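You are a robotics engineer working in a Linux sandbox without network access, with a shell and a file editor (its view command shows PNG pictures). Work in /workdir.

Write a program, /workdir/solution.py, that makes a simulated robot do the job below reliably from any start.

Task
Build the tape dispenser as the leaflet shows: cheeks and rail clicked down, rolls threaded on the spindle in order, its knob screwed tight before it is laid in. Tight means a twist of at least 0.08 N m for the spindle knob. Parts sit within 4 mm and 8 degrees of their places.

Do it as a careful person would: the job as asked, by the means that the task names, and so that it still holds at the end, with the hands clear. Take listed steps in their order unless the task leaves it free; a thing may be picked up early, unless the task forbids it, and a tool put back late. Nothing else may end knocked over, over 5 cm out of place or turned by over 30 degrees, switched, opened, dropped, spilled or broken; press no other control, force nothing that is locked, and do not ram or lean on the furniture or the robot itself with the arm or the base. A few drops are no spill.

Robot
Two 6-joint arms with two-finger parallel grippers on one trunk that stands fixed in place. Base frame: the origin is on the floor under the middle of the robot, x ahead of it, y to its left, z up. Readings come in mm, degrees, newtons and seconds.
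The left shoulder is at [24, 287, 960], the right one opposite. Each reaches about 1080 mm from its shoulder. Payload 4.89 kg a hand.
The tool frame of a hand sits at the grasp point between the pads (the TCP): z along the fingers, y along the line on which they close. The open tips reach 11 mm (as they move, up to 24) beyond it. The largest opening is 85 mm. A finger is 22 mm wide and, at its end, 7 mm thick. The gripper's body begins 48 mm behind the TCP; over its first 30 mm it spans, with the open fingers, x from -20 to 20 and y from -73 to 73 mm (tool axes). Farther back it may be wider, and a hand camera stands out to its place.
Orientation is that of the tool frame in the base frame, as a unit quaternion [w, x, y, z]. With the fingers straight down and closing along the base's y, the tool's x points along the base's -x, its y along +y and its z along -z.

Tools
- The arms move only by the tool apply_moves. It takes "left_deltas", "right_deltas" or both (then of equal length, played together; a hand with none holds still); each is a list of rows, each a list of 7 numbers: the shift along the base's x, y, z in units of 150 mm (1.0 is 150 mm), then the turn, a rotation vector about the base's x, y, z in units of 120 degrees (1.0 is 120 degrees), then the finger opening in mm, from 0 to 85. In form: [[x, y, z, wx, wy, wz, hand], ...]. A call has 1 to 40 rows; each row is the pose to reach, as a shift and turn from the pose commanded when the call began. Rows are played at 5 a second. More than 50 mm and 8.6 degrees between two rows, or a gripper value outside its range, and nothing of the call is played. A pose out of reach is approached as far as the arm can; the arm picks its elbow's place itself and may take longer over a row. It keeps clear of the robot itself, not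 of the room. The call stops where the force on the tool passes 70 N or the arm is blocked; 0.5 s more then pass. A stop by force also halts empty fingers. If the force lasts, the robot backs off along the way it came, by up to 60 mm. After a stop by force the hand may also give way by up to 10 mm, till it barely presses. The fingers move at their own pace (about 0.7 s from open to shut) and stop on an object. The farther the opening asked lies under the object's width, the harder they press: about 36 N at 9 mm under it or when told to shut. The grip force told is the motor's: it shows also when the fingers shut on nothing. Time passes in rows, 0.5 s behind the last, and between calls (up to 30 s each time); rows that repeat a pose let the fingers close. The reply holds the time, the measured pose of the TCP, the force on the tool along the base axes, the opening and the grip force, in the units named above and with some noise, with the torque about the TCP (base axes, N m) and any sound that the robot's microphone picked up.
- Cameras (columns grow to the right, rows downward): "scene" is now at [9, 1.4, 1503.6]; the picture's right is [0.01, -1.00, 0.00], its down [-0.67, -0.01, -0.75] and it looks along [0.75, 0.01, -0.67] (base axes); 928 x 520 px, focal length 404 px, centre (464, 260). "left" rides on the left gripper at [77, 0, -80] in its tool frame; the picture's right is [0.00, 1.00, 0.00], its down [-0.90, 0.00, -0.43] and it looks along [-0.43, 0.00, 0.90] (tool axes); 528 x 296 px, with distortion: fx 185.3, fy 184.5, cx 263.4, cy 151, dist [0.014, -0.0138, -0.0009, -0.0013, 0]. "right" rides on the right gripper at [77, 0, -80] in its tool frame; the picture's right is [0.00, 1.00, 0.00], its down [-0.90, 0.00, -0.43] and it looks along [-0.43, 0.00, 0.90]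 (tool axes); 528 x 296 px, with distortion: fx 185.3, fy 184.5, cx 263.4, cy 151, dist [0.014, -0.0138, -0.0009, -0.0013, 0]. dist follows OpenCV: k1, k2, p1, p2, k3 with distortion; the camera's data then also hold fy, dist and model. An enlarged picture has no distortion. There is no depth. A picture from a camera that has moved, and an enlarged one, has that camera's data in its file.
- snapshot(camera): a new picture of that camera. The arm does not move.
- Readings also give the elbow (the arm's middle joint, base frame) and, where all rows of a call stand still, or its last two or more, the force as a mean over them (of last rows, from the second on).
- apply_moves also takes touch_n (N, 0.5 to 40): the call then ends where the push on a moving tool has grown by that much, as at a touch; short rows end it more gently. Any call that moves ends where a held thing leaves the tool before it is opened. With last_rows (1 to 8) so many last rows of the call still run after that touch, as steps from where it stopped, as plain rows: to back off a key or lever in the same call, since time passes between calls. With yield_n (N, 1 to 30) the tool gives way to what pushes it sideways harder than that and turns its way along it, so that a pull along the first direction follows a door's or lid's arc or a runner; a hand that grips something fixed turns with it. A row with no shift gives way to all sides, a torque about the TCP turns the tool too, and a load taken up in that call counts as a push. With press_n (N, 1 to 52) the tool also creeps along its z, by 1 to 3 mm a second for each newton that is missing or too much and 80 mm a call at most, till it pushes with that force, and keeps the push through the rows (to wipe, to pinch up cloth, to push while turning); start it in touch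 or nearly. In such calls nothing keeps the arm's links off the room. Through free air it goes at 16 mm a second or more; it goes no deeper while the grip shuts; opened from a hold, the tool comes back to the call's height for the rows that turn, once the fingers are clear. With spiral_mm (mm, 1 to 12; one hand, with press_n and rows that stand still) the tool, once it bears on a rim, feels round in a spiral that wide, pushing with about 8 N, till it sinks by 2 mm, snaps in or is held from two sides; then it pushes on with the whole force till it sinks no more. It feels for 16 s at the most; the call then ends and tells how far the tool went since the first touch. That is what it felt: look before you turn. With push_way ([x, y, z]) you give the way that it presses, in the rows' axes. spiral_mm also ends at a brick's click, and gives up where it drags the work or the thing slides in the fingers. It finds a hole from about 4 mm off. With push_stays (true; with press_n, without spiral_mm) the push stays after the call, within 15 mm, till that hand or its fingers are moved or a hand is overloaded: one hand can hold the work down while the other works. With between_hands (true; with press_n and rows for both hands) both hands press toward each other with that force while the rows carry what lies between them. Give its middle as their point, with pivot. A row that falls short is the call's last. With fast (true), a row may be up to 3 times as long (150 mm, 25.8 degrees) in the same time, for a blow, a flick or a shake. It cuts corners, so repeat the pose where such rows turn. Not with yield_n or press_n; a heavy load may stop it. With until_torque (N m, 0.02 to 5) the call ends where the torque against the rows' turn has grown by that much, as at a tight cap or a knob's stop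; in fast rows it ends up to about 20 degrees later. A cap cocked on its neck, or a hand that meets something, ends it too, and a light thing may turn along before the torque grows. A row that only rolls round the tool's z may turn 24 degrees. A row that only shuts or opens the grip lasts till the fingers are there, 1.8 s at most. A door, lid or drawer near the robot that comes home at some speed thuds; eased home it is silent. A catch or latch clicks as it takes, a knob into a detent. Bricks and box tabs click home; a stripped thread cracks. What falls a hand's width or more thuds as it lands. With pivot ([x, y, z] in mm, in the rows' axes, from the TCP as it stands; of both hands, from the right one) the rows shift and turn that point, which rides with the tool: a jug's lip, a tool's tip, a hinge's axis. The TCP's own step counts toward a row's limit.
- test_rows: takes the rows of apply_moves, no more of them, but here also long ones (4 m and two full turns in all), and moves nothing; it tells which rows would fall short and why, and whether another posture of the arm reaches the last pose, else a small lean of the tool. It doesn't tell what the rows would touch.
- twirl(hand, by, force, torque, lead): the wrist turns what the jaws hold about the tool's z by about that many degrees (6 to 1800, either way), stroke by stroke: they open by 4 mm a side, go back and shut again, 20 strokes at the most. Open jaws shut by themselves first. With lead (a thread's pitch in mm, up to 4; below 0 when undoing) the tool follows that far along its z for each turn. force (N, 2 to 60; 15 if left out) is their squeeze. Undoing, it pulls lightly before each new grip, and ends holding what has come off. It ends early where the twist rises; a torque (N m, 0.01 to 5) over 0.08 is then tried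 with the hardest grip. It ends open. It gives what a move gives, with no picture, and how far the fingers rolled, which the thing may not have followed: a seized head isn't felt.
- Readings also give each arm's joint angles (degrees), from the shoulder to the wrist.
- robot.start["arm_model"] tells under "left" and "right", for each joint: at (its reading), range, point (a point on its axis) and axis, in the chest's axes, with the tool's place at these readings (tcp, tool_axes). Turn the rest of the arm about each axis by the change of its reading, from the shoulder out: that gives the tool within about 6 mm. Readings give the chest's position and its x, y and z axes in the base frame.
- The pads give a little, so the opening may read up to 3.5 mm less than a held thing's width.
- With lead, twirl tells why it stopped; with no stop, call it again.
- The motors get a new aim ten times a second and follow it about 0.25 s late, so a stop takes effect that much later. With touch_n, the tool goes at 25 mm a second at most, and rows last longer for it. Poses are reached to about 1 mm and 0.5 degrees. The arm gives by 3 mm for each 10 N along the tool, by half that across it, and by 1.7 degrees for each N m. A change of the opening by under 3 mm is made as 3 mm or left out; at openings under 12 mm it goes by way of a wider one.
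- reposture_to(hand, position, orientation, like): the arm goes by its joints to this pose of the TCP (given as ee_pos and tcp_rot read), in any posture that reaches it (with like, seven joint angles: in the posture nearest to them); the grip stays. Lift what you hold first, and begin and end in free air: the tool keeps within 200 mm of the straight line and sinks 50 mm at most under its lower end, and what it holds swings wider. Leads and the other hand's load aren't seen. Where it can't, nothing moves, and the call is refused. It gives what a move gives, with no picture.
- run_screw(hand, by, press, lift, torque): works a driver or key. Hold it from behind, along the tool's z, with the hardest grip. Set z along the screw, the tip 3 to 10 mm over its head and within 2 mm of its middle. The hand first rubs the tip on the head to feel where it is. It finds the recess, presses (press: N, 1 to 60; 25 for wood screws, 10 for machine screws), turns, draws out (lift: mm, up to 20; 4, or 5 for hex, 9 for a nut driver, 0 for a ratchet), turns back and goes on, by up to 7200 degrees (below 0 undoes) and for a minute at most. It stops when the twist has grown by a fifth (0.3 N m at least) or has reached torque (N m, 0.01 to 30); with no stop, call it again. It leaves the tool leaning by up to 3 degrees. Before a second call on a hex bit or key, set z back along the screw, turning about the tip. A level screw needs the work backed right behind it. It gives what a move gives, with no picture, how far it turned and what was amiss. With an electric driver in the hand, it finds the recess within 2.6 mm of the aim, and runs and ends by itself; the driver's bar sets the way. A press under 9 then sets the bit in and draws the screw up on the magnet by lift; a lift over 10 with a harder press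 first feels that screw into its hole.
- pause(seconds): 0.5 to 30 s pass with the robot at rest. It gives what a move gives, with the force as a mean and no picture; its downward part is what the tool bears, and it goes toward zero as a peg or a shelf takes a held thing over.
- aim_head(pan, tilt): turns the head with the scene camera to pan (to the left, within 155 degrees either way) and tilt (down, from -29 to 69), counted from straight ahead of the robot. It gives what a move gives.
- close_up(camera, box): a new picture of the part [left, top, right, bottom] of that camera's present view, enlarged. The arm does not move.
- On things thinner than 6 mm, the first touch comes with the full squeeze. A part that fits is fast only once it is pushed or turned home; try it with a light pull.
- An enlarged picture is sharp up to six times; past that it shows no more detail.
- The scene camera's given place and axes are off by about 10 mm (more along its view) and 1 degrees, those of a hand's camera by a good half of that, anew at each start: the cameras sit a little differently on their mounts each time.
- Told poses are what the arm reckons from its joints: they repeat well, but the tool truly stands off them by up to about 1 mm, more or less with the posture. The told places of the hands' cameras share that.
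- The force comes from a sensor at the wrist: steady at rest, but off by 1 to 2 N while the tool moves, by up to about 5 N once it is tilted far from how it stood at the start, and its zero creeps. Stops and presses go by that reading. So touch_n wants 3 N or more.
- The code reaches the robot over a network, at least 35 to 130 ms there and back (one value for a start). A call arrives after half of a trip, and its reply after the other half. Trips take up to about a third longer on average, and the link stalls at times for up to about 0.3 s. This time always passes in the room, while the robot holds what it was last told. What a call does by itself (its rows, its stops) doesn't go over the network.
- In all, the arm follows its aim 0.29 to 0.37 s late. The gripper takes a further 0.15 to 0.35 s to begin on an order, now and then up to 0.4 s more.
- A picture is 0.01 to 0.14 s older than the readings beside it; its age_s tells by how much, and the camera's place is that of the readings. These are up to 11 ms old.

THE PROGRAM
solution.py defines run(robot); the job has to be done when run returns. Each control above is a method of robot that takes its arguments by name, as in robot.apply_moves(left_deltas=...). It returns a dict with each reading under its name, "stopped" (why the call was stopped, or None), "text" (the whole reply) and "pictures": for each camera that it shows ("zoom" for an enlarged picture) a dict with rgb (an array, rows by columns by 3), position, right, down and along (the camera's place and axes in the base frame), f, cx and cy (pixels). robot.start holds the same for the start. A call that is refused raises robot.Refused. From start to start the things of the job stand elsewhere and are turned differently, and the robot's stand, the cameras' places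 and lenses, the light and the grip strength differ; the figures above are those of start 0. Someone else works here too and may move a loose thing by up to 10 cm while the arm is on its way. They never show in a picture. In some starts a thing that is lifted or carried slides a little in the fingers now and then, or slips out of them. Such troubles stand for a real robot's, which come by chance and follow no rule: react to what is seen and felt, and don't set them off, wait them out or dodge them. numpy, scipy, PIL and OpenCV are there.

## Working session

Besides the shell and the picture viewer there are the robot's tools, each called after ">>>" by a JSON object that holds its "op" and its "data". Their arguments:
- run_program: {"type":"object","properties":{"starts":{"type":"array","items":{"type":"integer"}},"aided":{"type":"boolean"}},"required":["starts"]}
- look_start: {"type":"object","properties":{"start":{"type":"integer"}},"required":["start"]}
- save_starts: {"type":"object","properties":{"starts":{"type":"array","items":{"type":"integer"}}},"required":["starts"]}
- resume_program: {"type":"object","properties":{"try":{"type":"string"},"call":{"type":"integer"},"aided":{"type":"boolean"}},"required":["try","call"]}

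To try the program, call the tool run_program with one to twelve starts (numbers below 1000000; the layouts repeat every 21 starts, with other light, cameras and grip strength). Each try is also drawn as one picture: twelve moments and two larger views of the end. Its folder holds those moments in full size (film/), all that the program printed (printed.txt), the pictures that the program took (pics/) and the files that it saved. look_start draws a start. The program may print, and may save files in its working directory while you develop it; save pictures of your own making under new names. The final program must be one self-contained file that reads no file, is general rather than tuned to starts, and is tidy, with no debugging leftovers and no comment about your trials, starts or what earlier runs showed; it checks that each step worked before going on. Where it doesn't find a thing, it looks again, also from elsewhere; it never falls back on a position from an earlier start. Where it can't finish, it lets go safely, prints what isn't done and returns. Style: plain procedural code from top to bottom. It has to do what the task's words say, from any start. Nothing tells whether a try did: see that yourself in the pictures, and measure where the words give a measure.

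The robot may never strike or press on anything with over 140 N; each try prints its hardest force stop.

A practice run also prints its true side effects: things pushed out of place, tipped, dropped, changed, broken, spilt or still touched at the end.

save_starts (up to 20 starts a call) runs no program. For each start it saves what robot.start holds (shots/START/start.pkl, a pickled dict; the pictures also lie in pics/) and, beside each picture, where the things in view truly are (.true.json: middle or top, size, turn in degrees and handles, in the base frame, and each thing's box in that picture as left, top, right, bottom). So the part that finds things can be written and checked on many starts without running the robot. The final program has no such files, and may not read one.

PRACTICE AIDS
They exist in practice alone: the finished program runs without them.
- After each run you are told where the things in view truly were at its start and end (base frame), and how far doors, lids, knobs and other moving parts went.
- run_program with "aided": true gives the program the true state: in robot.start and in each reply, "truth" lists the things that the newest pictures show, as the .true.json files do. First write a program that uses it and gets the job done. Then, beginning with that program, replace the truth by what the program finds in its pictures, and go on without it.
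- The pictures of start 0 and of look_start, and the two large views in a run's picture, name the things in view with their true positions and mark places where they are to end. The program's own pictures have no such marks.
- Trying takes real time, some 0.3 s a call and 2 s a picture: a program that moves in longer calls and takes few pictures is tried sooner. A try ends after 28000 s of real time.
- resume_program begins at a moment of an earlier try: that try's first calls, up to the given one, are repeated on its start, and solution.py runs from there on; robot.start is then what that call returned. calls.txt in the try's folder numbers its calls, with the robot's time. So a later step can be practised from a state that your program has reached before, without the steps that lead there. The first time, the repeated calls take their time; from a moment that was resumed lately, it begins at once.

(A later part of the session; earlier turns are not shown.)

```bash
cd /workdir && cat src/10_head.py src/70_grasp.py
```

```text
"""Builds the tape dispenser: cheeks, rail, rolls, knob, then the spindle is laid in.

Lengths are in mm and angles in degrees. A pose is a 4 x 4 matrix in the robot's base frame.
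`job` holds all that is known: the last readings, where things lie and what the hands hold.
"""
from functools import lru_cache
from itertools import product
from types import SimpleNamespace

import cv2
import numpy as np
from scipy import ndimage
from scipy.optimize import least_squares
from scipy.spatial.distance import cdist
from scipy.spatial.transform import Rotation

HANDS = ("left", "right")
OTHER = {"left": "right", "right": "left"}
X, Y, Z = np.eye(3)


class Setback(Exception):
    """A step did not work out; the text says why."""


def supposing(job, **changes):
    """The job as it would be with some items of its tables changed; None takes a thing off the table."""
    trial = SimpleNamespace(**{key: {**value, **changes[key]} if key in changes else value
                               for key, value in vars(job).items()})
    trial.things = {name: pose for name, pose in trial.things.items() if pose is not None}
    return trial


def without(job, names):
    return supposing(job, things=dict.fromkeys(names))


def waver(job, count=None):
    """Added to the worth of choices after a setback, so that the same thing isn't tried over and over."""
    return job.chance.uniform(0, 0.3 * min(job.setbacks, 2), count)


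# ---------------------------------------------------------------- poses

def unit(vectors):
    vectors = np.asarray(vectors, float)
    return vectors / np.maximum(np.linalg.norm(vectors, axis=-1, keepdims=True), 1e-9)


def shift(x=0.0, y=0.0, z=0.0):
    pose = np.eye(4)
    pose[:3, 3] = x, y, z
    return pose


def turn(axis, degrees=1.0):
    pose = np.eye(4)
    pose[:3, :3] = cv2.Rodrigues(np.radians(degrees) * np.asarray(axis, float))[0]
    return pose


def nudge(six):
    """The pose for three shifts and a rotation vector."""
    return shift(*six[:3]) @ turn(six[3:])


def backed(tools, distance):
    return tools @ shift(z=-distance)


def raised(poses, height):
    return shift(z=height) @ poses


def inverse(pose):
    return np.linalg.inv(pose)


def place(pose, points):
    """Points carried by a pose, or by each of many poses."""
    turned = np.asarray(points, float) @ np.swapaxes(pose[..., :3, :3], -1, -2)
    return turned + (pose[..., None, :3, 3] if pose.ndim > 2 else pose[:3, 3])


def step_between(start, end):
    """Shift and rotation vector, along the base axes, that lead from one pose to another."""
    rotation = Rotation.from_matrix(end[..., :3, :3] @ np.swapaxes(start[..., :3, :3], -1, -2))
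    return end[..., :3, 3] - start[..., :3, 3], rotation.as_rotvec(degrees=True)


def apart(start, end):
    """Distance and angle between two poses."""
    return [np.linalg.norm(step, axis=-1) for step in step_between(start, end)]


def straight(start, end, spacing=5.0):
    """Poses on the straight way from one pose to another."""
    move, spin = step_between(start, end)
    count = int(max(np.linalg.norm(move), 3 * np.linalg.norm(spin)) / spacing) + 2
    shares = np.linspace(0, 1, count)[:, None]
    poses = np.tile(start, (count, 1, 1))
    poses[:, :3, :3] = Rotation.from_rotvec(shares * spin, degrees=True).as_matrix() @ start[:3, :3]
    poses[:, :3, 3] += shares * move
    return poses


# ---------------------------------------------------------------- choosing grasps

FINGER_PLAY = 18.0
STAND_OFF = 75.0
GIVE = 0.45
SPINS = np.array([turn(Z, yaw) for yaw in range(0, 360, 15)])
ROUND = SPINS[:12, :3, 0]
# lines on which the fingers can close: a point between the pads, the line's direction, the width there
PINCHES = {
    "cheek": [((0, 0, 15), X, 54), ((13, 0, 26), Z, 52), ((-13, 0, 26), Z, 52), ((0, 0, 27), Y, 14)],
    "rail": [((x, 0, 12), way, width) for x in (-33, 0, 33) for way, width in ((Z, 24), (Y, 14))],
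    "end of cheek": [((0, 0, z), X, 54) for z in (2, 28)] + [((x, 0, 26), Z, 52) for x in (-24, -19, 19, 24)],
    "end of rail": [((x, 0, 12), way, width) for x in (-41, 41) for way, width in ((Z, 24), (Y, 14))],
    "roll": [((0, 0, ROLL_HEIGHT / 2), way, 44) for way in ROUND],
    "knob": [((0, 0, 27), way, 36) for way in ROUND],
    "spindle": [((0, 0, z), way, 28) for way in ROUND for z in (70, 105, 115)],
    "rolls": [((0, 0, FLANGE_TOP + 3 * ROLL_HEIGHT), way, 44) for way in ROUND],
}


def pinch(point, approach, closing, width, tilt, depth, across=0.0):
    """A grasp that comes along `approach`, tilted about the closing line, with a point `depth` behind the tips."""
    frame = shift(*point)
    frame[:3, :3] = np.column_stack([np.cross(closing, approach), closing, approach])
    return SimpleNamespace(hold=frame @ turn(Y, tilt) @ shift(-across, 0, depth - tip_reach(width)),
                           width=width, opening=min(width + FINGER_PLAY, 85), tilt=tilt)


def fingertips_on(point, tool):
    """A tool pose, turned as the given one, in which the lowest edge of the shut fingertips bears on a point."""
    edge = np.clip(-8 * tool[2, :2], -1, 1) * [9, 5]
    return shift(*point - tool[:3, 3]) @ tool @ shift(*-edge, -tip_reach(0))


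def grasps_from_above(kind, pose, pinches, tilts):
    """Grasps, in a thing's frame, that keep the fingertips just off the level on which it rests.
    They close level, unless the thing lies askew."""
    down, floor, grasps = -pose[2, :3], lowest_of(kind, pose), []
    for (point, way, width), sign, tilt in product(pinches, (1, -1), tilts):
        slant = abs(way @ down)
        if slant < (0.13 if np.abs(down).max() > 0.99 or SHAPES[kind][0].round else 0.7):
            rise = place(pose, point)[2] - floor - slant * (width / 2 + 12)
            across = -tilt / 7.5 if rise < 18 else 0.0
            spare = rise - 1.5 - (11 - abs(across)) * abs(np.sin(np.radians(tilt)))
            depth = np.clip(spare / max(np.cos(np.radians(tilt)), 0.1), 3, 10)
            grasps.append(pinch(point, unit(down - (down @ way) * way), sign * way, width, tilt, depth, across))
    return grasps


def ease(job, hand, tools, opening, lift, near):
    """How well an arm can come to each tool pose and go from it, along the fingers and straight up: below zero
    not at all, then up to 1 with more room and less stretch. The things named in `near` need only be missed."""
    ways = np.stack([tools, backed(tools, 25), backed(tools, 50), raised(tools, lift / 2), raised(tools, lift)], 1)
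    rating = np.minimum(joint_room(joints_for(hand, ways)).reshape(len(ways), -1).min(1) / 20, 1)
    for skip, least, plenty in ((near, 4, 16), ((), 0.5, 1.5)):
        good = rating > 0
        if good.any():
            clear = clearance(job, hand, ways[good], opening, None, skip, True)
            rating[good] = np.minimum(rating[good], (clear.reshape(good.sum(), -1).min(1) - least) / (plenty - least))
    return rating


def rate_grasps(job, hand, pose, grasps, lift, near):
    ratings = np.full(len(grasps), -1.0)
    for opening in {grasp.opening for grasp in grasps}:
        which = [index for index, grasp in enumerate(grasps) if grasp.opening == opening]
        ratings[which] = ease(job, hand, pose @ np.array([grasps[index].hold for index in which]), opening, lift, near)
    return ratings


def plan_carry(job, name, grasps, goals, lift, host, hands=HANDS):
    """Ways to carry a thing to one of some goal poses with one grasp, the best first.
    Of grasps that differ only by a turn of the thing, just the handiest one is tried."""
    plans, pose, middle = [], job.things[name], middle_of(kind_of(name))
    gone = supposing(job, things={name: None})
    for hand in hands:
        picking, tried = rate_grasps(job, hand, pose, grasps, 30, (name, "table", "base")), set()
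        for index in np.argsort(-picking)[:np.sum(picking > 0)]:
            grasp = grasps[index]
            sort = (grasp.tilt, grasp.width, round(grasp.hold[2, 3]), round(np.linalg.norm(grasp.hold[:3, 3] - middle)))
            if sort not in tried:
                tried.add(sort)
                placing = ease(gone, hand, goals @ grasp.hold, grasp.width + FINGER_PLAY, lift, (host, "table"))
                joints = joints_for(hand, goals @ grasp.hold) - joints_for(hand, pose @ grasp.hold)
                worth = np.minimum(placing, picking[index]) - np.nan_to_num(np.abs(joints).sum(1)) / 2500
                worth += waver(job) - abs(grasp.tilt) / 600
                plans += [SimpleNamespace(hand=hand, grasp=grasp, goal=goal, worth=value)
                          for goal, value in zip(goals[placing > 0], worth[placing > 0])]
    return sorted(plans, key=lambda plan: -plan.worth)


def best(plans):
    return max(plans, key=lambda plan: plan.worth, default=None)


# ---------------------------------------------------------------- taking things and letting them go

def open_to(job, hand, opening):
    if abs(job.asked[hand] - min(opening, 85)) > 1:
        set_fingers(job, hand, opening)


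def stand_off(job, hand, tool):
    """The farthest pose behind a grasp that the arm can take, from where its camera sees the thing."""
    poses = np.array([backed(tool, distance) for distance in np.arange(STAND_OFF, 49, -12.5)])
    free = clearance(job, hand, poses, job.opening[hand]) > 4
    return poses[free.argmax() if free.any() else -1]


def move_in(job, hand, tool):
    """Brings open fingers to a grasp along their own direction, and stops at a touch."""
    entry = backed(tool, min(45, apart(job.tool[hand], tool)[0]))
    follow(job, hand, np.concatenate([straight(job.tool[hand], entry), straight(entry, tool)]), 8, touch_n=7)


def reach_for(job, hand, name, grasp):
    """Puts the open fingers round a thing, looking at it on the way and again when they are there."""
    open_to(job, hand, grasp.opening)
    travel(job, hand, stand_off(job, hand, job.things[name] @ grasp.hold))
    look_again(job, hand, name)
    move_in(job, hand, job.things[name] @ grasp.hold)
    if look_again(job, hand, name) > 2:
        move_in(job, hand, job.things[name] @ grasp.hold)


def shut_on(job, hand, name, grasp):
    """Shuts the fingers on a thing that they straddle. A single roll is a card tube and is held lightly."""
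    set_fingers(job, hand, grasp.width - (4 if name in ROLLS else 14))
    gap = job.opening[hand]
    if abs(gap - grasp.width) > 5 or is_empty(job, hand):
        open_to(job, hand, max(gap + 10, grasp.opening))
        raise Setback(f"the fingers closed to {gap:.0f} mm at the {name}")


def is_empty(job, hand):
    return job.opening[hand] < job.asked[hand] + 1.3


def grip(job, hand, name, grasp, pose):
    """Makes a thing between the fingers the hand's load; the pads centre it."""
    seen = inverse(job.tool[hand]) @ pose
    shut_on(job, hand, name, grasp)
    job.load[hand] = SimpleNamespace(name=name, grip=shift(y=inverse(grasp.hold)[1, 3] - seen[1, 3]) @ seen,
                                     width=grasp.width)
    job.things.pop(name, None)


def take(job, hand, name, grasp):
    reach_for(job, hand, name, grasp)
    grip(job, hand, name, grasp, job.things[name])
    glide(job, hand, raised(job.tool[hand], 25), 10)


def held_pose(job, hand):
    return job.tool[hand] @ job.load[hand].grip


def tool_for(job, hand, pose):
    """The tool pose that brings a hand's load to a pose."""
    return pose @ inverse(job.load[hand].grip)


def check_load(job, hand):
    if is_empty(job, hand):
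        raise Setback(f"the {job.load[hand].name} slipped out of the {hand} hand")


def slide_of(job, hand, views, reach, swing=0, along=0):
    """One guess at how a held thing has slid between the pads and swung about the closing line, with its worth.
    What the pictures hardly show, such as a move along the line of sight, is taken to be small."""
    load, tool, pose = job.load[hand], job.tool[hand], held_pose(job, hand)
    freedom, middle = np.zeros((6, 4)), shift(*middle_of(kind_of(load.name)))
    freedom[:3, :3], freedom[3:, 3] = tool[:3, :3], tool[:3, 1]
    pads = shift(z=tip_reach(load.width) - 6)
    start = tool @ pads @ turn(Y, swing) @ inverse(pads) @ load.grip @ shift(z=along)
    found = fit(job, views, load.name, fit(job, views, load.name, start, reach, freedom).pose, 2, freedom)
    seen = freedom.T @ np.concatenate(step_between(pose @ middle, found.pose @ middle))
    if not found.sightings or np.linalg.norm(seen[:3]) > 23 + abs(along):
        return 0.0, pose
    rates = np.vstack([edges.rates * (edges.trust / edges.scale)[:, None] for edges in found.sightings])
    shown = 30 * len(found.sightings) * rates.T @ rates / len(rates)
    x, _, z = np.radians((inverse(pads) @ load.grip @ middle)[:3, 3])
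    unusual = np.array([[1, 0, 0, -z], [0, 1, 0, 0], [0, 0, 1, x], [0, 0, 0, 1]]) / 2
    slide = np.zeros(4)
    for _ in range(4):
        slide = np.linalg.solve(shown + unusual.T @ unusual * 4 / (4 + np.sum((unusual @ slide) ** 2)), shown @ seen)
    doubt = min(np.linalg.norm(unusual @ slide) / 80, 0.09) + (seen - slide) @ shown @ (seen - slide) / 100
    centre = shift(*(pose @ middle)[:3, 3])
    return found.support - doubt, centre @ nudge(freedom @ slide) @ inverse(centre) @ pose


def look_at_load(job, hand, cameras):
    """Finds how a held thing sits in the hand. The spindle may have slid by a roll or two, which only the colours
    show; after a setback anything may have swung far round between the pads."""
    check_load(job, hand)
    load = job.load[hand]
    views = [picture_of(job, camera, kind_of(load.name), held_pose(job, hand), 10) for camera in cameras]
    guesses = [max([slide_of(job, hand, views, reach) for reach in (3, 6, 10, 15)], key=lambda guess: guess[0])]
    if guesses[0][0] < 0.47 and job.setbacks:
        guesses += [slide_of(job, hand, views, 7, swing) for swing in (-50, -35, -20, 20, 35, 50)]
    if load.name == "spindle" and colour_merit(job, views[0], load.name, guesses[0][1]) < 0.35:
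        guesses += [slide_of(job, hand, views, 6, 0, along) for along in (-35, -30, -25, -20, -15, -10, 10, 15, 20)]
    _, pose = max(guesses, key=lambda guess: guess[0] + colour_merit(job, views[0], load.name, guess[1]) / 3)
    keep(job, load.name, views[0], held_pose(job, hand), pose, views[1:])
    trace("in hand", load.name, *cameras, round(_, 2), round(job.opening[hand], 1),
          np.round(np.ravel(step_between(load.grip @ shift(*middle_of(kind_of(load.name))), inverse(job.tool[hand]) @ pose @ shift(*middle_of(kind_of(load.name))))), 1)[[0, 1, 2, 4]])
    load.grip = inverse(job.tool[hand]) @ pose


def let_go(job, hand):
    """Opens the fingers and draws them back."""
    job.load[hand] = None
    open_to(job, hand, job.opening[hand] + FINGER_PLAY)
    glide(job, hand, backed(job.tool[hand], 50), 12)


def feel_to(job, hand, tool, touch):
    """Moves the tool straight to a pose till the force on it grows by `touch`. Tells whether it did."""
    poses = paced(straight(job.tool[hand], tool), 4.5)
    for batch in np.array_split(poses, len(poses) // 39 + 1):
        stopped = send(job, hand, [*batch, batch[-1]], touch_n=touch)["stopped"]
        if stopped and "as much as was asked" not in stopped:
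            raise Setback(f"the {hand} arm was stopped: {stopped}")
        if stopped:
            return True
    return False


def height_over(job, hand, goal):
    """How far the middle of a hand's load is above its place in a goal pose."""
    middle = middle_of(kind_of(job.load[hand].name))
    return place(held_pose(job, hand), middle)[2] - place(goal, middle)[2]


def lower(job, hand, goal):
    """Lowers the load straight to a pose till it touches, and returns how high above the pose it does."""
    touched = feel_to(job, hand, raised(tool_for(job, hand, goal), -7), 4)
    check_load(job, hand)
    trace("touch", touched, round(height_over(job, hand, goal), 1))
    return height_over(job, hand, goal) if touched else -np.inf


def upward_force(job, hand):
    return note(job, job.robot.pause(seconds=0.5))[hand + "_contact_force"][2]


def press(job, hand, force, **options):
    """Pushes straight down till the wrist reads a force."""
    send(job, hand, [job.tool[hand]] * 10, press_n=float(force), push_way=[0, 0, -1], **options)
    say(job, hand, job.tool[hand], f"press {force:.0f}")


def bear(job, hand, force):
    """Raises or lowers the springy arm, which is in touch, so that the wrist reads about this force."""
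    for _ in range(2):
        send(job, hand, [raised(job.tool[hand], GIVE * (upward_force(job, hand) - force))] * 3)


# ---------------------------------------------------------------- handing over

def grippers_apart(first, second):
    """The gap between two open grippers at their grasps of one thing, the second also on its way there."""
    own, other = [gripper_balls(round(grasp.opening)) for grasp in (first, second)]
    coming = np.array([backed(second.hold, distance) for distance in (0, 20, 45)])
    gaps = cdist(place(first.hold, own[:, :3]), place(coming, other[:, :3]).reshape(-1, 3))
    return (gaps - own[:, 3:] - np.tile(other[:, 3], 3)).min()


def meeting_place(job, name, giver, first, second):
    """A pose of a thing, low over the table, at which both hands can hold it; None if there is none."""
    taker, kind = OTHER[giver], kind_of(name)
    across = unit(first.hold[:3, 2] - second.hold[:3, 2]) * (1 if giver == "right" else -1)
    up = -unit(first.hold[:3, 2] + second.hold[:3, 2])
    level = np.eye(4)
    level[:3, :3] = np.cross(across, up), across, up
    turns = np.array([turn(Z, yaw) @ turn(Y, pitch) @ turn(X, roll) @ level @ shift(*-middle_of(kind))
                      for yaw, pitch, roll in product(range(-60, 61, 20), (0, -25), (0, -20, 20))])
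    turns = turns[np.maximum((turns @ first.hold)[:, 2, 2], (turns @ second.hold)[:, 2, 2]) < UPWARD]
    spots = np.vstack([grid((-220, 0), (-520, 520), 55, height) for height in (60, 95, 140, 190)])
    spots = place(job.things["table"], spots)
    spots = spots[(np.abs(spots[:, 1]) < 260) & (room_at(job, spots) > 55)]
    poses = np.tile(turns, (len(spots), 1, 1))
    poses[:, :3, 3] += np.repeat(spots, len(turns), 0)
    room = np.min([joint_room(joints_for(hand, backed(poses @ grasp.hold, distance)))
                   for hand, grasp in ((giver, first), (taker, second)) for distance in (0, STAND_OFF)], 0)
    below = np.minimum(room_at(job, spots * [1, 1, 0] + TABLE_HEIGHT * Z, ("table",)),
                       inset_of(place(inverse(job.things["table"]), spots)) - 75)
    worth = np.minimum(room, 20) + np.repeat(np.minimum(below, 60) / 5 - (spots[:, 2] - TABLE_HEIGHT) / 8, len(turns))
    order = np.argsort(-np.where(room > 3, worth, -np.inf))[:np.sum(room > 3)]
    for batch in np.array_split(order[:1800], 30):
        for hand, grasp in ((giver, first), (taker, second)):
            for distance in (0, STAND_OFF):
                tools = backed(poses[batch] @ grasp.hold, distance)
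                batch = batch[clearance(job, hand, tools, grasp.opening, None, (name,), True) > 20]
        for pose in poses[batch[:8]]:
            waiting = supposing(job, tool={giver: pose @ first.hold}, opening={giver: first.width})
            tools = np.array([backed(pose @ second.hold, distance) for distance in (0, STAND_OFF)])
            if clearance(waiting, taker, tools, second.opening, None, (name,)).min() > 3:
                return pose
    return None


def hand_over(job, giver, grasp, meeting):
    taker, name = OTHER[giver], job.load[giver].name
    open_to(job, taker, grasp.opening)
    travel(job, giver, tool_for(job, giver, meeting))
    travel(job, taker, stand_off(job, taker, meeting @ grasp.hold))
    look_at_load(job, giver, [giver, taker])
    move_in(job, taker, held_pose(job, giver) @ grasp.hold)
    grip(job, taker, name, grasp, held_pose(job, giver))
    let_go(job, giver)
    park(job, giver)
```

```bash
cd /workdir && cat src/60_look.py
```

```text
# ---------------------------------------------------------------- finding things

DOWN = turn(Y, 180)
SURE, PLAIN = 0.2, 0.27


def overview(job):
    return as_view(job, "scene", job.robot.snapshot(camera="scene")["pictures"]["scene"])


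def find_desk(job):
    """Finds roughly how the table stands, with the leaflets on it and the wall behind it."""
    spots = grid((400, 1300), (-700, 900), 20, TABLE_HEIGHT)
    finds = search(job, overview(job), "desk", [turn(Z, yaw) for yaw in range(-75, 76, 3)], spots, 20, 1)
    if not finds:
        raise Setback("no table is in sight")
    job.things = {name: finds[0].pose @ stand for name, stand in FURNITURE.items()}


def fit_furniture(job, view, close_ups):
    """Settles where the table ends, and where on it the leaflets stand."""
    for name, depth in (("table", 54), (LEAFLETS[0], 18), (LEAFLETS[1], 18)):
        rough = job.things["table"] @ FURNITURE[name]
        rests = [shift(*-rough[:3, 3]) @ rough @ turn(Z, yaw) for yaw in range(-4, 5)]
        for found in search(job, view, name, rests, place(rough, grid((-depth, depth), (-120, 120), 6)), 6, 1):
            rough = found.pose
        job.things[name] = fit(job, [view, *close_ups], name, rough, 12).pose
    job.things["wall"] = job.things["table"]


def table_pictures(job):
    """Close-ups from the head, each with the spots on its third of the table."""
    pictures = []
    for middle in (-460, 0, 460):
        corners = list(product((-330, 300), (middle - 300, middle + 300), (0, 60)))
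        view = close_up(job, "scene", place(job.things["table"], corners))
        pictures.append((view, place(job.things["table"], grid((-320, 300), (middle - 240, middle + 240), 4))))
    return pictures


def paleness(job, view, base, offsets):
    """For each peg of the base, the greatest brightness at some offsets from its foot."""
    points = place(base, np.array([(x, y, BASE_TOP) for x, y in PEGS])[:, None] + offsets)
    return sample(smoothed(view, 0.7), project(view, eye_of(job, view), points)[0]).mean(2).max(1)


def right_way_round(job, views, base):
    """The base's outline suits two poses; in the true one the pale pegs show against its dark top."""
    return max((base, base @ turn(Z, 180)),
               key=lambda way: sum(paleness(job, view, way, [rise * Z]).sum() for view in views for rise in (5, 8)))


def credit(job, view, name, pose):
    """How far a find is believed, from 0 to 1: not if it is off the table, all but hidden, or a base without pegs."""
    inner = probes(kind_of(name), pose, eye_of(job, view))[2]
    belief = ramp(in_sight(job, view, name, pose, inner).sum(), 0, 0.6 * len(inner) + 1)
    if name == "base" and CHEEKS[0] in job.loose:
        pegs, top = [paleness(job, view, right_way_round(job, [view], pose), offsets)
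                     for offsets in (grid((-2, 2), (-3, 3), 2, 7), [(-9, 0, 3), (9, 0, 3)])]
        belief *= ramp(np.median(pegs - top), -0.1, 0.25)
    return belief * (inset_of(place(inverse(job.things["table"]) @ pose, middle_of(kind_of(name)))) > 0)


def resting_finds(job, name, pictures, toppled=False):
    """Places on the table where pictures, each given with the spots to try, may show a part; the likeliest first."""
    rests, finds = resting_poses(kind_of(name), toppled), []
    for view, spots in pictures if rests else []:
        spots = likely_spots(job, view, name, spots, place(rests[0], middle_of(kind_of(name)))[2] + 4)
        for found in search(job, view, name, rests, spots, 4, 4):
            found.merit *= credit(job, view, name, found.pose)
            finds.append(found)
    return sorted(finds, key=lambda found: -found.merit)


def spots_round(point, radius, height):
    spots = grid((-radius, radius), (-radius, radius), 4)
    return spots[np.linalg.norm(spots, axis=1) <= radius] + [*point[:2], height]


def centre_of(job, name):
    return place(job.things[name], middle_of(kind_of(name)))


def map_clutter(job, view):
    """Maps whatever else stands on the table, as far as its outline in the picture could reach.
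    A later picture only takes away from the map."""
    saturation = colours(job, view)[1]
    contrast = np.linalg.norm(np.gradient(smoothed(view, 1.0), axis=(0, 1)), axis=(0, 3))
    odd = ((saturation > 0.3) | (contrast > 0.12)) & (inset_of(on_table(job, view)) > 25)
    odd = ndimage.binary_opening(ndimage.binary_closing(odd & ~covered(job, view, 9)), iterations=2)
    odd = ndimage.binary_dilation(odd, iterations=2) | blocked_by_robot(job, view)
    cells = np.moveaxis(np.indices((100, 175, 30)), 0, -1) * CLUTTER_CELL + CLUTTER_CORNER
    pixels = project(view, eye_of(job, view), place(job.things["table"], cells))[0]
    taken = sample(odd.astype(np.float32), pixels.reshape(100, -1, 2)).reshape(cells.shape[:3]) > 0.5
    taken = np.logical_and.accumulate(taken & (inset_of(cells) > 25) & (cells[..., 2] < 125), axis=2)
    if job.clutter is not None:
        taken &= job.clutter < 0
    job.clutter = (ndimage.distance_transform_edt(~taken) - 0.5) * CLUTTER_CELL if taken.any() else None


def looking_poses(point, distances, pitches):
    """Tool poses from which the hand's camera sees a point clear of the fingers."""
    return np.array([shift(*point) @ turn(Z, yaw) @ turn(Y, pitch) @ DOWN @ shift(-15, 0, -distance)
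                     for yaw, pitch, distance in product(range(0, 360, 15), pitches, distances)])


def go_and_look(job, points, rate, distances=(170, 240, 320)):
    """Takes the empty hand that can best see some points there, and returns a picture of them or None.
    `rate` tells how good a view would be, below zero for useless."""
    poses, options = looking_poses(points.mean(0), distances, range(-60, 61, 15)), []
    for hand in [hand for hand in HANDS if not job.load[hand]]:
        joints = joints_for(hand, poses)
        effort = np.abs(joints - joints_for(hand, job.tool[hand])).sum(1) / 3000
        easy = [index for index in np.argsort(effort) if joint_room(joints[index]) > 8]
        easy = np.array(easy, int)[clearance(job, hand, poses[easy], 85) > 45]
        for index in easy[::len(easy) // 40 + 1]:
            worth = rate(whole_view(supposing(job, tool={hand: poses[index]}), hand))
            options += [(worth - effort[index] + waver(job), hand, poses[index])] if worth > 0 else []
    if not options:
        return None
    _, hand, pose = max(options, key=lambda option: option[0])
    if not job.load[OTHER[hand]]:
        park(job, OTHER[hand])
    travel(job, hand, pose)
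    return close_up(job, hand, points)


def find_again(job, name, view, radius, twist):
    """Looks for a thing near its known place, turned by at most `twist`; None if it isn't there."""
    pose, middle = job.things[name], centre_of(job, name) * [1, 1, 0]
    unmoved = appraise(job, view, name, pose, 4)
    if not unmoved.sightings:
        return unmoved
    rests = [turn(Z, yaw) @ shift(*-middle) @ pose for yaw in np.arange(-twist, twist + 1, 5)]
    finds = [unmoved] + search(job, view, name, rests, spots_round(middle, radius, 0), 4, 2)
    found = max(finds, key=lambda find: (find.merit + find.support / 4)
                * (1 + 0.35 * np.exp(-(apart(find.pose, pose)[0] * 4 / max(radius, 24)) ** 2)))
    trace("again", name, view.camera, round(found.support, 2), round(found.merit, 2))
    return found if found.support > 0.4 or found.support > 0.27 and found.merit > SURE / 2 else None


def blended(job, view, name, seen):
    """Weighs the pose in which a picture shows a thing against the one that it was thought to have.
    A picture tells little along its line of sight, and the less, the flatter it looks."""
    pose, before = job.things[name], centre_of(job, name)
    ray = unit(before - eye_of(job, view)[:3, 3])
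    ways = unit([ray * [1, 1, 0], np.cross(Z, ray)])
    move = ways @ (place(seen, middle_of(kind_of(name))) - before)
    blur = 0.5 / np.array([max(abs(ray[2]), 0.15), 1]) ** 3
    doubt = 2 * (1 + (np.sum(move ** 2 / (2 + blur)) / 8) ** 2)
    shares = doubt / (doubt + blur)
    spin = turn(step_between(pose, seen)[1], shares.mean())
    trace("look", name, np.round(move, 1), np.round(shares, 2))
    return shift(*before + (shares * move) @ ways) @ spin @ shift(*-before) @ pose


def find_in(job, view, name):
    """Corrects a thing's place by a picture, and returns by how much. After a big jump it is searched for anew.
    A lying cheek is nearly square, so it is tried in every turn."""
    kind, pose, before = kind_of(name), job.things[name], centre_of(job, name)
    twist = 0 if SHAPES[kind][0].round and abs(pose[2, 2]) > 0.9 else 180 if kind == "cheek" and pose[2, 1] > 0.9 else 5
    found = find_again(job, name, view, 24, twist)
    keep(job, name, view, pose, found.pose if found else pose)
    if found:
        job.things[name] = blended(job, view, name, found.pose)
    moved = np.linalg.norm(centre_of(job, name) - before)
    if not found or moved > 19 or twist and apart(pose, found.pose)[1] > 25:
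        job.last_seen[name] = centre_of(job, name)
        raise Setback(f"the {name} is not where it was")
    return moved


def look_again(job, hand, name):
    """After a setback the thing has just been checked on, so its faint outline in the right place will do."""
    view = picture_of(job, hand, kind_of(name), job.things[name], 20)
    if job.setbacks and not find_again(job, name, view, 24, 0):
        if fit(job, [view], name, job.things[name], 4).support > 0.2:
            return 0.0
    return find_in(job, view, name)


def check_on(job, name):
    """Makes sure from close by that a thing is where it is thought to be, and the bare base the right way round."""
    view = go_and_look(job, points_round(centre_of(job, name), 110), lambda view: share_in_sight(job, view, name) - 0.2)
    if view:
        park(job, view.camera)
    find_in(job, view or picture_of(job, "scene", kind_of(name), job.things[name], 20), name)
    if view and name == "base" and CHEEKS[0] in job.loose and CHEEKS[0] not in job.seats:
        job.things[name] = right_way_round(job, [view], job.things[name])


def rail_holes_down(job):
    """Looks at one of the rail's two narrow sides, and turns its pose so that the holes are on its underside."""
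    pose = job.things["rail"]
    flip = shift(z=24) @ turn(Y, 180)
    sides = [pose, pose @ flip]
    line = along_line((-45, 0, -0.1), (45, 0, -0.1), 0.5)

    def sight(view, side):
        facing = unit(side[:3, 3] - eye_of(job, view)[:3, 3]) @ side[:3, 2]
        return min(facing, 0.7) * in_sight(job, view, "rail", pose, place(side, line[::8])).mean() - 0.25

    view = go_and_look(job, points_round(centre_of(job, "rail"), 65),
                       lambda view: max(sight(view, side) for side in sides), (110, 170, 250))
    if view is None:
        return False
    side = max(sides, key=lambda side: sight(view, side))
    find_in(job, view, "rail")
    side = job.things["rail"] @ inverse(pose) @ side
    job.things["rail"] = side if shows_holes(job, view, side) else side @ flip
    park(job, view.camera)
    return True


def shows_holes(job, view, side):
    """Whether the underside of the rail, in a given pose, has two narrow dark spots as far apart as its pegs."""
    spots = grid((-54, 54), (-2, 2), 1, -0.1)
    pixels = project(view, eye_of(job, view), place(side, spots))[0]
    brightness = sample(view.rgb, pixels.reshape(5, -1, 2)).sum(2) + 10
    brightness = ndimage.uniform_filter(brightness, 3)
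    darkness = (brightness / ndimage.grey_closing(brightness, (1, 11))).min(0)
    trace("holes", np.round(np.min(np.maximum(darkness[:-60], darkness[60:])), 2))
    return np.maximum(darkness[:-60], darkness[60:]).min() < 0.72


def adjust_cameras(job, sightings, views, widths):
    """Finds how the cameras sit on their mounts, together with the places of the things that they saw and with how
    far the arm stood off its told pose in each of the hands' views. `sightings` holds pairs of a thing's name and its
    edges in one picture; a sighting that misses by more than the width of a round counts for little in that round."""
    cameras, names = list(job.mounts), sorted({name for name, _ in sightings})
    leeway = np.array([30, 30, 5] * len(names) + [6, 6, 8, 0.7, 0.7, 0.7] * len(cameras)
                      + [0.8, 0.8, 0.8, 0.13, 0.13, 0.13] * len(views))

    def unpack(values):
        moves, sixes = values[:3 * len(names)].reshape(-1, 3), values[3 * len(names):].reshape(-1, 6)
        return ({name: shift(x, y) @ job.things[name] @ turn(job.things[name][2, :3], yaw)
                 for name, (x, y, yaw) in zip(names, moves)},
                {camera: job.mounts[camera] @ nudge(six) for camera, six in zip(cameras, sixes)},
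                {id(view): view.told @ nudge(six) for view, six in zip(views, sixes[len(cameras):])})

    def misses(values):
        poses, mounts, stands = unpack(values)
        parts = []
        for name, found in sightings:
            eye = stands.get(id(found.view), found.view.told) @ mounts[found.view.camera]
            moved = project(found.view, eye, place(poses[name], found.local))[0] - found.pixels
            parts.append(((moved * found.normals).sum(1) - found.aim) * found.trust / np.hypot(found.scale, 1.7))
        return parts

    def weighted(values, weights):
        return np.concatenate([values / leeway] + [weight * miss for weight, miss in zip(weights, misses(values))])

    values = np.zeros(len(leeway))
    for width in widths:
        weights = [np.sqrt(200 / len(miss)) / (1 + np.mean(miss ** 2) / width ** 2) for miss in misses(values)]
        values = least_squares(weighted, values, loss="soft_l1", x_scale=leeway, max_nfev=6, args=[weights]).x
    poses, job.mounts, _ = unpack(values)
    job.things.update(poses)
    for _, found in sightings:
        found.view.maps.clear()


def calibrate(job, sightings):
    """Looks at a few parts from several sides with each hand, to learn how the three cameras sit."""
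    parts = [name for name in PARTS if name in job.things]
    middle = np.median([centre_of(job, name) for name in parts], 0)
    targets = sorted([name for name in parts if name not in ("knob", "roll pink")],
                     key=lambda name: np.linalg.norm(centre_of(job, name) - middle))[:4]
    marks = np.array([centre_of(job, name) + 70 * way for name in targets for way in (X, -X, Y, -Y)])
    views = []
    for hand in HANDS:
        poses = np.concatenate([looking_poses(middle - [back, 0, 0], (200, 260), (-30, 0, 30)) for back in (0, 90)])
        poses = poses[(poses[:, 2, 3] > TABLE_HEIGHT + 190) & (joint_room(joints_for(hand, poses)) > 10)]
        poses = poses[clearance(job, hand, poses, 85) > 60]
        if len(poses) < 4:
            raise Setback(f"the {hand} hand finds no places to look from")
        chosen = [poses[apart(poses, DOWN)[1].argmin()]]
        while len(chosen) < 4:
            chosen.append(poses[np.min([apart(poses, pose)[1] for pose in chosen], 0).argmax()])
        for pose in chosen[:1] + sorted(chosen[1:], key=lambda pose: -abs(joints_for(hand, pose)[0, 5])):
            travel(job, hand, pose)
            views.append(close_up(job, hand, marks))
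        park(job, hand)
    for radius, widths in ((60, (12, 6, 3, 1.5, 0.7)), (8, (1.5, 0.7, 0.4))):
        close = []
        for view, name in product(views, [name for name in PARTS if name in job.things]):
            if in_picture(view, project(view, eye_of(job, view), centre_of(job, name))[0], 20):
                found = find_again(job, name, view, radius, 0)
                if found:
                    close += [(name, edges) for edges in fit(job, [view], name, found.pose, 4, UPRIGHT).sightings]
        trace(len(close))
        adjust_cameras(job, sightings + close, views, widths)


def share_in_sight(job, view, name, focus=None):
    """How much of the side that a thing turns to the camera is not hidden. What is near a focus counts most."""
    edges = probes(kind_of(name), job.things[name], eye_of(job, view))[0]
    weights = None if focus is None else np.exp(-np.linalg.norm(edges - focus, axis=1) / 30)
    return np.average(in_sight(job, view, name, job.things[name], edges), weights=weights)


def points_round(point, radius):
    return np.vstack([point + ring(radius, height, radius) for height in (0, 40)])


def any_finds(job, name, view, spots):
    """How a picture may show a part that was dropped: on the table, over its seat, or askew on something else.
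    Each pose comes with the changes that it allows and with a weight."""
    flat = resting_finds(job, name, [(view, spots)])[:2] + resting_finds(job, name, [(view, spots)], True)[:2]
    finds = [(found, FLAT, 1.15) for found in flat]
    host, seat = job.seats.get(name, (None, None))
    if host in job.things:
        poses = [raised(job.things[host] @ seat, rise) for rise in range(0, 111, 10)]
        over = [appraise(job, view, name, pose, 7, RISING) for pose in poses]
        finds.append((max(over, key=lambda found: found.merit), FREE, 1.1))
    if name != "base":
        askew = search(job, view, name, askew_poses(kind_of(name)), stray_spots(job, view, name, spots), 5, 16, FREE)
        finds += [(found, FREE, 1.0) for found in askew[:6]]
    return [find for find in finds if find[0].merit > SURE / 2]


def has_room(job, name, pose):
    """Whether a part could be at a pose: resting on something, and not in the place of another thing. A part that
    lies as it is handed out may itself have been taken for clutter."""
    kind, others = kind_of(name), without(job, [name])
    if abs(pose[2, :3] @ RESTS[kind][0][0][2, :3]) > 0.999:
        others.clutter = None
    room = room_at(others, place(pose, skin(kind, 9.0)[0]), ("table", "wall"))
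    rise = lowest_of(kind, pose) - TABLE_HEIGHT
    return rise > -4 and min(rise, room.min()) < 6 and np.mean(room < -1.5) < 0.15


def identify(job, name, view, spots):
    """Looks for a part in a hand's picture, however it lies, and makes sure of it from a second side."""
    finds = any_finds(job, name, view, spots)
    if not finds:
        return
    likeliest = max(finds, key=lambda find: find[0].merit * find[2])[0].pose
    trial, middle = supposing(job, things={name: likeliest}), place(likeliest, middle_of(kind_of(name)))

    def novelty(other):
        sides = np.linalg.norm(unit(other.told[:3, 3] - middle) - unit(view.told[:3, 3] - middle))
        return min(sides, 0.7) * share_in_sight(trial, other, name) - np.linalg.norm(other.told[:3, 3] - middle) / 3000

    views = [view, go_and_look(job, points_round(middle, 60 + size_of(kind_of(name)) / 2), novelty)]
    views, most = [view for view in views if view], SURE * 0.8
    for first, freedom, weight in finds:
        ray = view.told[:3, 3] - place(first.pose, middle_of(kind_of(name)))
        starts = [shift(*rise * ray / ray[2]) @ first.pose for rise in ((0, 9, 18, 27) if freedom is FREE else [0])]
        found = max([fit(job, views, name, start, 10, freedom) for start in starts], key=lambda found: found.support)
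        found = fit(job, views, name, found.pose, 4, freedom)
        merit = weight * found.support * np.mean([colour_merit(job, view, name, found.pose) for view in views])
        merit *= max(credit(job, view, name, found.pose) for view in views)
        trace("candidate", name, weight, round(found.support, 2), round(merit, 2), np.round(place(found.pose, middle_of(kind_of(name)))), np.round(found.pose[2, :3], 2))
        if merit > most and has_room(job, name, found.pose):
            pose, most = plainest(kind_of(name), found.pose), merit
            job.things[name] = right_way_round(job, views, pose) if name == "base" else pose
    keep(job, name, views[0], likeliest, job.things.get(name, likeliest), views[1:])


def hunt(job, name, leads):
    """Looks for a part with the hands' cameras: at some leads, then all over the table. The hands keep above it."""
    table, seen = job.things["table"], []
    middle = np.median([centre_of(job, other) for other in PARTS if other in job.things] + leads, 0)
    points = place(table, grid((-220, 20), (-500, 100), 200))
    for point in [*leads, *leads[:1], *points[np.argsort(np.linalg.norm(points - middle, axis=1))]]:
        spots = spots_round(point, 150, TABLE_HEIGHT)
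        unseen = spots[inset_of(place(inverse(table), spots)) > 0][::40] + 12 * Z
        for view in seen:
            unseen = unseen[~in_sight(job, view, "table", table, unseen)]
        job.headroom = bounds_of(kind_of(name))[1, 2]
        view = len(unseen) > 3 and go_and_look(job, points_round(point, 150),
                                               lambda view: in_sight(job, view, "table", table, unseen).mean())
        if view:
            seen.append(view)
            identify(job, name, view, spots)
        if name in job.things:
            break
    for hand in HANDS:
        park(job, hand)
    job.headroom = 0.0


def retrieve(job, name, pictures):
    """Finds a part whose place isn't known. One that was dropped, or missed from close by, may lie in any way."""
    finds = resting_finds(job, name, pictures)[:1]
    if finds and finds[0].merit > PLAIN and name not in job.last_seen:
        views = [edges.view for edges in finds[0].sightings]
        job.things[name] = right_way_round(job, views, finds[0].pose) if name == "base" else finds[0].pose
    else:
        finds = sorted(finds + resting_finds(job, name, pictures, True)[:1], key=lambda found: -found.merit)
        leads = [place(found.pose, middle_of(kind_of(name))) for found in finds if found.merit > SURE]
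        leads.insert(int(bool(finds) and finds[0].merit > PLAIN), job.last_seen.get(name))
        hunt(job, name, [np.append(lead[:2], TABLE_HEIGHT) for lead in leads if lead is not None])
    trace("found", name, name in job.things and np.round(job.things[name][:3, 3]), finds and round(finds[0].merit, 2))
    if name in job.things:
        job.last_seen.pop(name, None)
        map_clutter(job, overview(job))


def take_stock(job):
    """Checks from the head that the loose parts lie where they were, and looks for those that don't."""
    for hand in HANDS:
        park(job, hand)
    pictures, job.headroom = table_pictures(job), 0.0
    for name in job.last_seen:
        job.things.pop(name, None)
    for name in list(job.last_seen):
        retrieve(job, name, pictures)
    for name in [name for name in job.loose if name in job.things]:
        view = max([view for view, _ in pictures], key=lambda view: share_in_sight(job, view, name))
        found = find_again(job, name, view, 4, 0)
        if (not found or apart(found.pose, job.things[name])[0] > 8) and share_in_sight(job, view, name) > 0.7:
            trace("gone", name)
            del job.things[name]
    for name in job.loose:
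        if name not in job.things and name not in job.last_seen:
            retrieve(job, name, pictures)


def survey(job):
    """Finds all that the job needs, and learns how the cameras sit."""
    job.things, job.clutter, job.mounts = {}, None, {camera: np.eye(4) for camera in PICTURE_SIZE}
    for hand in HANDS:
        follow(job, hand, arc(hand, job.tool[hand], arm_at(hand, PARKED)[0][0], None), 45.0)
    find_desk(job)
    for hand in HANDS:
        park(job, hand)
    sightings, pictures = [], table_pictures(job)
    for name in PARTS:
        found = next(iter(resting_finds(job, name, pictures)), None)
        trace(name, found and '%.2f/%.2f' % (found.support, found.merit))
        if found and found.merit > SURE:
            if name == "base":
                view = found.sightings[0].view
                found = fit(job, [view], name, right_way_round(job, [view], found.pose), 3)
            job.things[name] = found.pose
            sightings += [(name, edges) for edges in found.sightings]
    calibrate(job, sightings)
    view = overview(job)
    fit_furniture(job, view, [picture for picture, _ in pictures])
    map_clutter(job, view)
    for name in [name for name in PARTS if name not in job.things]:
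        retrieve(job, name, pictures)
```

```bash
cd /workdir && cat src/75_arrange.py && cat tmp/sub.py && cat exp/e.py exp/cont.py && cat build.py
```

```text
# ---------------------------------------------------------------- making room

def grasps_of(job, name, pose):
    """Grasps by which a loose part can be carried. Rolls lift the spindle along only once the knob is on."""
    kind = kind_of(name)
    if name == "spindle" and "knob" not in job.loose:
        return grasps_from_above(kind, pose, PINCHES["rolls"], range(-90, 91, 15))
    pinches = PINCHES[kind]
    if name == "spindle":
        stack = FLANGE_TOP + ROLL_HEIGHT * sum(roll not in job.loose for roll in ROLLS)
        pinches = [(point, way, width) for point, way, width in pinches if point[2] > stack + 18]
    grasps = grasps_from_above(kind, pose, pinches, range(-60, 61, 15))
    if job.cramped:
        narrow = grasps_from_above(kind, pose, pinches + PINCHES.get("end of " + kind, []), range(-42, 43, 7))
        grasps += [SimpleNamespace(**dict(vars(grasp), opening=grasp.width + 7)) for grasp in narrow]
    return grasps


def free_spots(job, name, near):
    """A few spots on the table, in easy reach of both hands, with room round them for a thing and the fingers."""
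    local = grid((-230, 50), (-480, 480), 20)
    spots = place(job.things["table"], local)
    room = room_at(job, spots + 12 * Z, ("table", name)) - size_of(kind_of(name)) / 2
    stretch = np.linalg.norm(spots[:, None, :2] - SHOULDER[:2] * [[1, 1], [1, -1]], axis=2)
    worth = np.minimum(room, 70) / 70 + np.minimum(inset_of(local), 140) / 200
    worth -= np.maximum(stretch.max(1) - 760, 0) / 300 + np.maximum(480 - stretch.min(1), 0) / 200
    worth -= np.linalg.norm(spots[:, :2] - near[:2], axis=1) / 2500
    worth, chosen = np.where(room > 8, worth, -np.inf), []
    while len(chosen) < 6 and worth.max() > -np.inf:
        chosen.append(spots[worth.argmax()])
        worth[np.linalg.norm(spots - chosen[-1], axis=1) < 65] = -np.inf
    return chosen


def ways_to_rest(job, name):
    """The handy ways to set a part down, the handiest first. Rolls would fall off a lying spindle without its knob."""
    kind = kind_of(name)
    count = 1 if name == "spindle" and "knob" in job.loose and ROLLS[0] not in job.loose else 2
    return [settled(kind, way) for way, _ in RESTS[kind][:count]]


def poses_at(spots, way):
    return np.array([shift(*spot) @ spin @ way for spot in spots for spin in SPINS[::2]]).reshape(-1, 4, 4)


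def put(job, hand, goal):
    """Sets the load down on the table."""
    name = job.load[hand].name
    travel(job, hand, tool_for(job, hand, raised(goal, 35)))
    look_at_load(job, hand, [hand])
    glide(job, hand, tool_for(job, hand, raised(goal, 30)))
    if lower(job, hand, goal) == -np.inf:
        raise Setback(f"the {name} found nothing to stand on")
    job.things[name] = plainest(kind_of(name), goal)
    let_go(job, hand)
    park(job, hand)


def set_down(job, hand):
    """Gets rid of a load at the nearest free spot; if need be, just as it hangs under upright fingers."""
    load, here = job.load[hand], held_pose(job, hand)
    spots = free_spots(job, load.name, here[:3, 3])
    ways = ways_to_rest(job, load.name)
    if load.name != "spindle":
        ways += [settled(kind_of(load.name), turn(X, 180) @ way) for way in ways]
    for rise, way in [*product((0, 8), ways), (8, settled(kind_of(load.name), DOWN @ load.grip))]:
        goals = poses_at(spots, way)
        rating = ease(job, hand, raised(goals, rise) @ inverse(load.grip), load.width + FINGER_PLAY, 35, ("table",))
        if rating.max(initial=0) > 0:
            distance, angle = apart(here, goals)
            worth = rating - distance / 800 - angle / 300 + waver(job, len(goals))
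            return put(job, hand, goals[np.where(rating > 0, worth, -np.inf).argmax()])
    raise Setback(f"there is no place for the {load.name}")


def plan_moving(job, name, helps):
    """A way to take a part to a free spot. Returns one that `helps` the job on, if there is one."""
    pose, plans = job.things[name], []
    spots = free_spots(job, name, pose[:3, 3])
    for way in ways_to_rest(job, name):
        grasps = grasps_of(job, name, pose)
        if way[2, :3] @ pose[2, :3] < 0.99:
            grasps += grasps_of(job, name, way)
        tried = []
        for plan in plan_carry(job, name, grasps, poses_at(spots, way), 35, "table") if spots and grasps else []:
            marks = place(plan.goal, [(0, 0, 0), (0, 0, 60), (0 if SHAPES[kind_of(name)][0].round else 60, 0, 0)])
            if len(tried) < 6 and all(np.abs(marks - other).max() > 45 for other in tried):
                tried.append(marks)
                if helps(supposing(job, things={name: plan.goal})):
                    return plan
                if np.abs(place(plan.goal, [0, 0, 60]) - place(pose, [0, 0, 60])).max() > 40:
                    plans.append(plan)
    return plans[0] if plans else None


def plan_drawing_out(job, name):
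    """How the fingertips, laid on top of a cheek or the rail, can draw it to a more open place; None if not.
    As a last resort they also draw a roll a short way, with a tip on each side of its rim."""
    pose, kind, gone = job.things[name], kind_of(name), without(job, [name])
    points = place(pose, skin(kind, 9.0)[0])
    if not (kind in SEATS or kind == "roll" and job.cramped) or points[:, 2].max() > TABLE_HEIGHT + 26:
        return None
    top, plans = np.append(centre_of(job, name)[:2], points[:, 2].max()), []
    opening, short, lengths = (24, 8, [35]) if kind == "roll" else (0, 0, [60, 100])
    tips = np.array([fingertips_on(top - short * np.sign(-tilt) * spin[:3, 0], spin @ turn(Y, tilt) @ DOWN)
                     for spin, tilt in product(SPINS, (-58, -45, -25, 0, 25, 45, 58))])
    starts = {hand: ease(job, hand, raised(tips, 3), opening, 30, (name, "table")) for hand in HANDS}
    for move in np.vstack([ring(length, 0, length / 3.5) for length in lengths]):
        rooms = [room_at(gone, points + share * move, ("table",)).min() for share in np.linspace(0, 1, 8)]
        before, after = inset_of(place(inverse(job.things["table"]), [top, top + move]))
        if min(rooms) > min(rooms[0], 6) - 1 and after > min(before, 70):
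            for hand in HANDS:
                ends = ease(gone, hand, shift(*move + 3 * Z) @ tips, opening, 30, ("table",))
                ratings = np.minimum(starts[hand], ends)
                worth = ratings.max() + (min(rooms[-1], 60) - np.linalg.norm((top + move)[:2]) / 3) / 60 + waver(job)
                if ratings.max() > 0:
                    plans.append(SimpleNamespace(hand=hand, tips=tips[ratings.argmax()], move=shift(*move),
                                                 opening=opening, worth=worth))
    return best(plans)


def draw_out(job, name, plan):
    hand, hold = plan.hand, inverse(job.things[name]) @ plan.tips
    trace("move: draw out", name, hand, np.round(plan.move[:2, 3]), np.round(plan.tips[:3, 2], 2))
    open_to(job, hand, plan.opening)
    travel(job, hand, stand_off(job, hand, plan.tips))
    look_again(job, hand, name)
    tips = job.things[name] @ hold
    move_in(job, hand, raised(tips, 8))
    push = max(upward_force(job, hand) + 6, 1)
    if not feel_to(job, hand, raised(tips, -5), 4):
        raise Setback(f"the fingertips missed the {name}")
    press(job, hand, push)
    follow(job, hand, straight(job.tool[hand], plan.move @ job.tool[hand]), 5, press_n=push, push_way=[0, 0, -1])
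    say(job, hand, job.tool[hand], "drawn")
    job.things[name] = plan.move @ job.things[name]
    glide(job, hand, raised(job.tool[hand], 30))
    open_to(job, hand, 60)
    check_on(job, name)
    park(job, hand)


def move_aside(job, name, helps, waiting=()):
    """Carries a part to a free spot, or draws it out if the fingers can't get round it."""
    plan = arrange(job, [name], lambda job: plan_moving(job, name, helps) or plan_drawing_out(job, name),
                   (*waiting, name))
    if hasattr(plan, "tips"):
        return draw_out(job, name, plan)
    trace("move aside", name, plan.hand, plan.grasp.tilt, np.round(plan.goal[:3, 3]), np.round(plan.goal[2, :3]))
    take(job, plan.hand, name, plan.grasp)
    put(job, plan.hand, plan.goal)


def arrange(job, names, planner, waiting=()):
    """Returns a planner's plan for a part and its host. While there is none, a part that is in the way is moved
    off, or else the part itself is brought to a handier place. Parts that are `waiting` for this stay put."""
    moves = 0
    for _ in range(6):
        missing = [name for name in names if name not in job.things]
        if missing:
            raise Setback(f"the {missing[0]} is nowhere to be seen")
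        plan = planner(job)
        if plan:
            return plan
        gaps = {other: min(distance_to(kind_of(name), job.things[name], centre_of(job, other)[None])[0]
                           for name in names)
                for other in job.loose if other in job.things and other not in (*names, *waiting, "base")}
        others = [other for other in sorted(gaps, key=gaps.get) if gaps[other] < 260]
        if others and planner(without(job, others)):
            last = next(index for index in range(len(others)) if planner(without(job, others[:index + 1])))
            move_aside(job, others[last], lambda job: planner(without(job, others[:last])), (*waiting, *names))
        elif names[0] not in waiting and moves < 2:
            move_aside(job, names[0], lambda job: planner(without(job, others)), waiting)
            moves += 1
        elif not job.cramped:
            job.cramped = True
        else:
            break
    for name in names:
        check_on(job, name)
    raise Setback(f"there is no way to handle the {names[0]}")


def sub(p,a,b):
    s=open('/workdir/'+p).read(); assert a in s,(p,a); open('/workdir/'+p,'w').write(s.replace(a,b))
def cut(p,a,b,new):
    s=open('/workdir/'+p).read(); i=s.index(a); j=s.index(b,i) if b else len(s); open('/workdir/'+p,'w').write(s[:i]+new+s[j:])
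import re
def run(robot):
    job = undump(Counting(robot), '064_start756', 's35.pkl')
    park(job, 'left')
    for hand in HANDS:
        home = np.array([-10., 15, 80, 120, 90, 60])
        follow(job, hand, arc(hand, job.tool[hand], arm_at(hand, home)[0][0], None), 45)
        T = job.tool[hand]
        print(hand, '    ', *[f'{r:4d}' for r in range(-10, 131, 10)])
        for pitch in (10, 30, 60, 100, 140, 180, 220, 250):
            line = []
            for roll in range(-10, 131, 10):
                a = home.copy(); a[3], a[4], a[5] = pitch, 90, roll
                b, c = a.copy(), a.copy(); b[4], c[4] = 122, 162
                J = np.vstack([np.linspace(home, a, 13)[1:], np.linspace(a, b, 9)[1:], np.linspace(b, c, 21)[1:]])
                moves, spins = step_between(T, arm_at(hand, J)[0])
                rows = np.column_stack([moves / 150, spins / 120, np.full(len(moves), 85.0)])
                text = robot.test_rows(**{hand + '_deltas': rows.tolist()})['text']
                m = re.search(r'\(row (\d+): ([^;]*)', text)
                line.append(f"{J[int(m.group(1)) - 1, 4]:3.0f}{' ' if 'body' in m.group(2) else '*'}" if m else '  . ')
            print(f'{pitch:9d}', *line)
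        park(job, hand)


def carry_on(job, count=99):
    left = [s for s in STEPS[1:] if s[1] in (lay_in,) or (s[2] if len(s) > 2 else 'knob') in job.loose][:count]
    while left and persist(job, *left[0][1:]):
        checkpoint(job, left[0][0])
        left.pop(0)
    persist(job, free_hands)
    print("Not done: " + ", ".join(title for title, *_ in left) + "." if left else "built")
    checkpoint(job, "end")
import sys,glob,ast
txt='\n\n\n'.join(open(f).read().strip('\n') for f in sorted(glob.glob('/workdir/src/*.py')))+'\n'
open('/workdir/dev/core.py','w').write(txt+'\n\ndef trace(*a): print(*a)\ndef keep(*a): pass\ndef say(*a): pass\ndef checkpoint(*a): pass\n')
if len(sys.argv)==1:
    lines=txt.split('\n'); drop=set()
    for n in ast.walk(ast.parse(txt)):
        if isinstance(n,ast.Expr) and isinstance(n.value,ast.Call) and getattr(n.value.func,'id','') in ('trace','keep','say','checkpoint'):
            drop|=set(range(n.lineno-1,n.end_lineno))
    txt='\n'.join(l for i,l in enumerate(lines) if i not in drop); ast.parse(txt)
for f in sys.argv[1:]:
    txt+='\n\n'+open(f).read()
open('/workdir/solution.py','w').write(txt)
print(len(txt.splitlines()),'lines')
```

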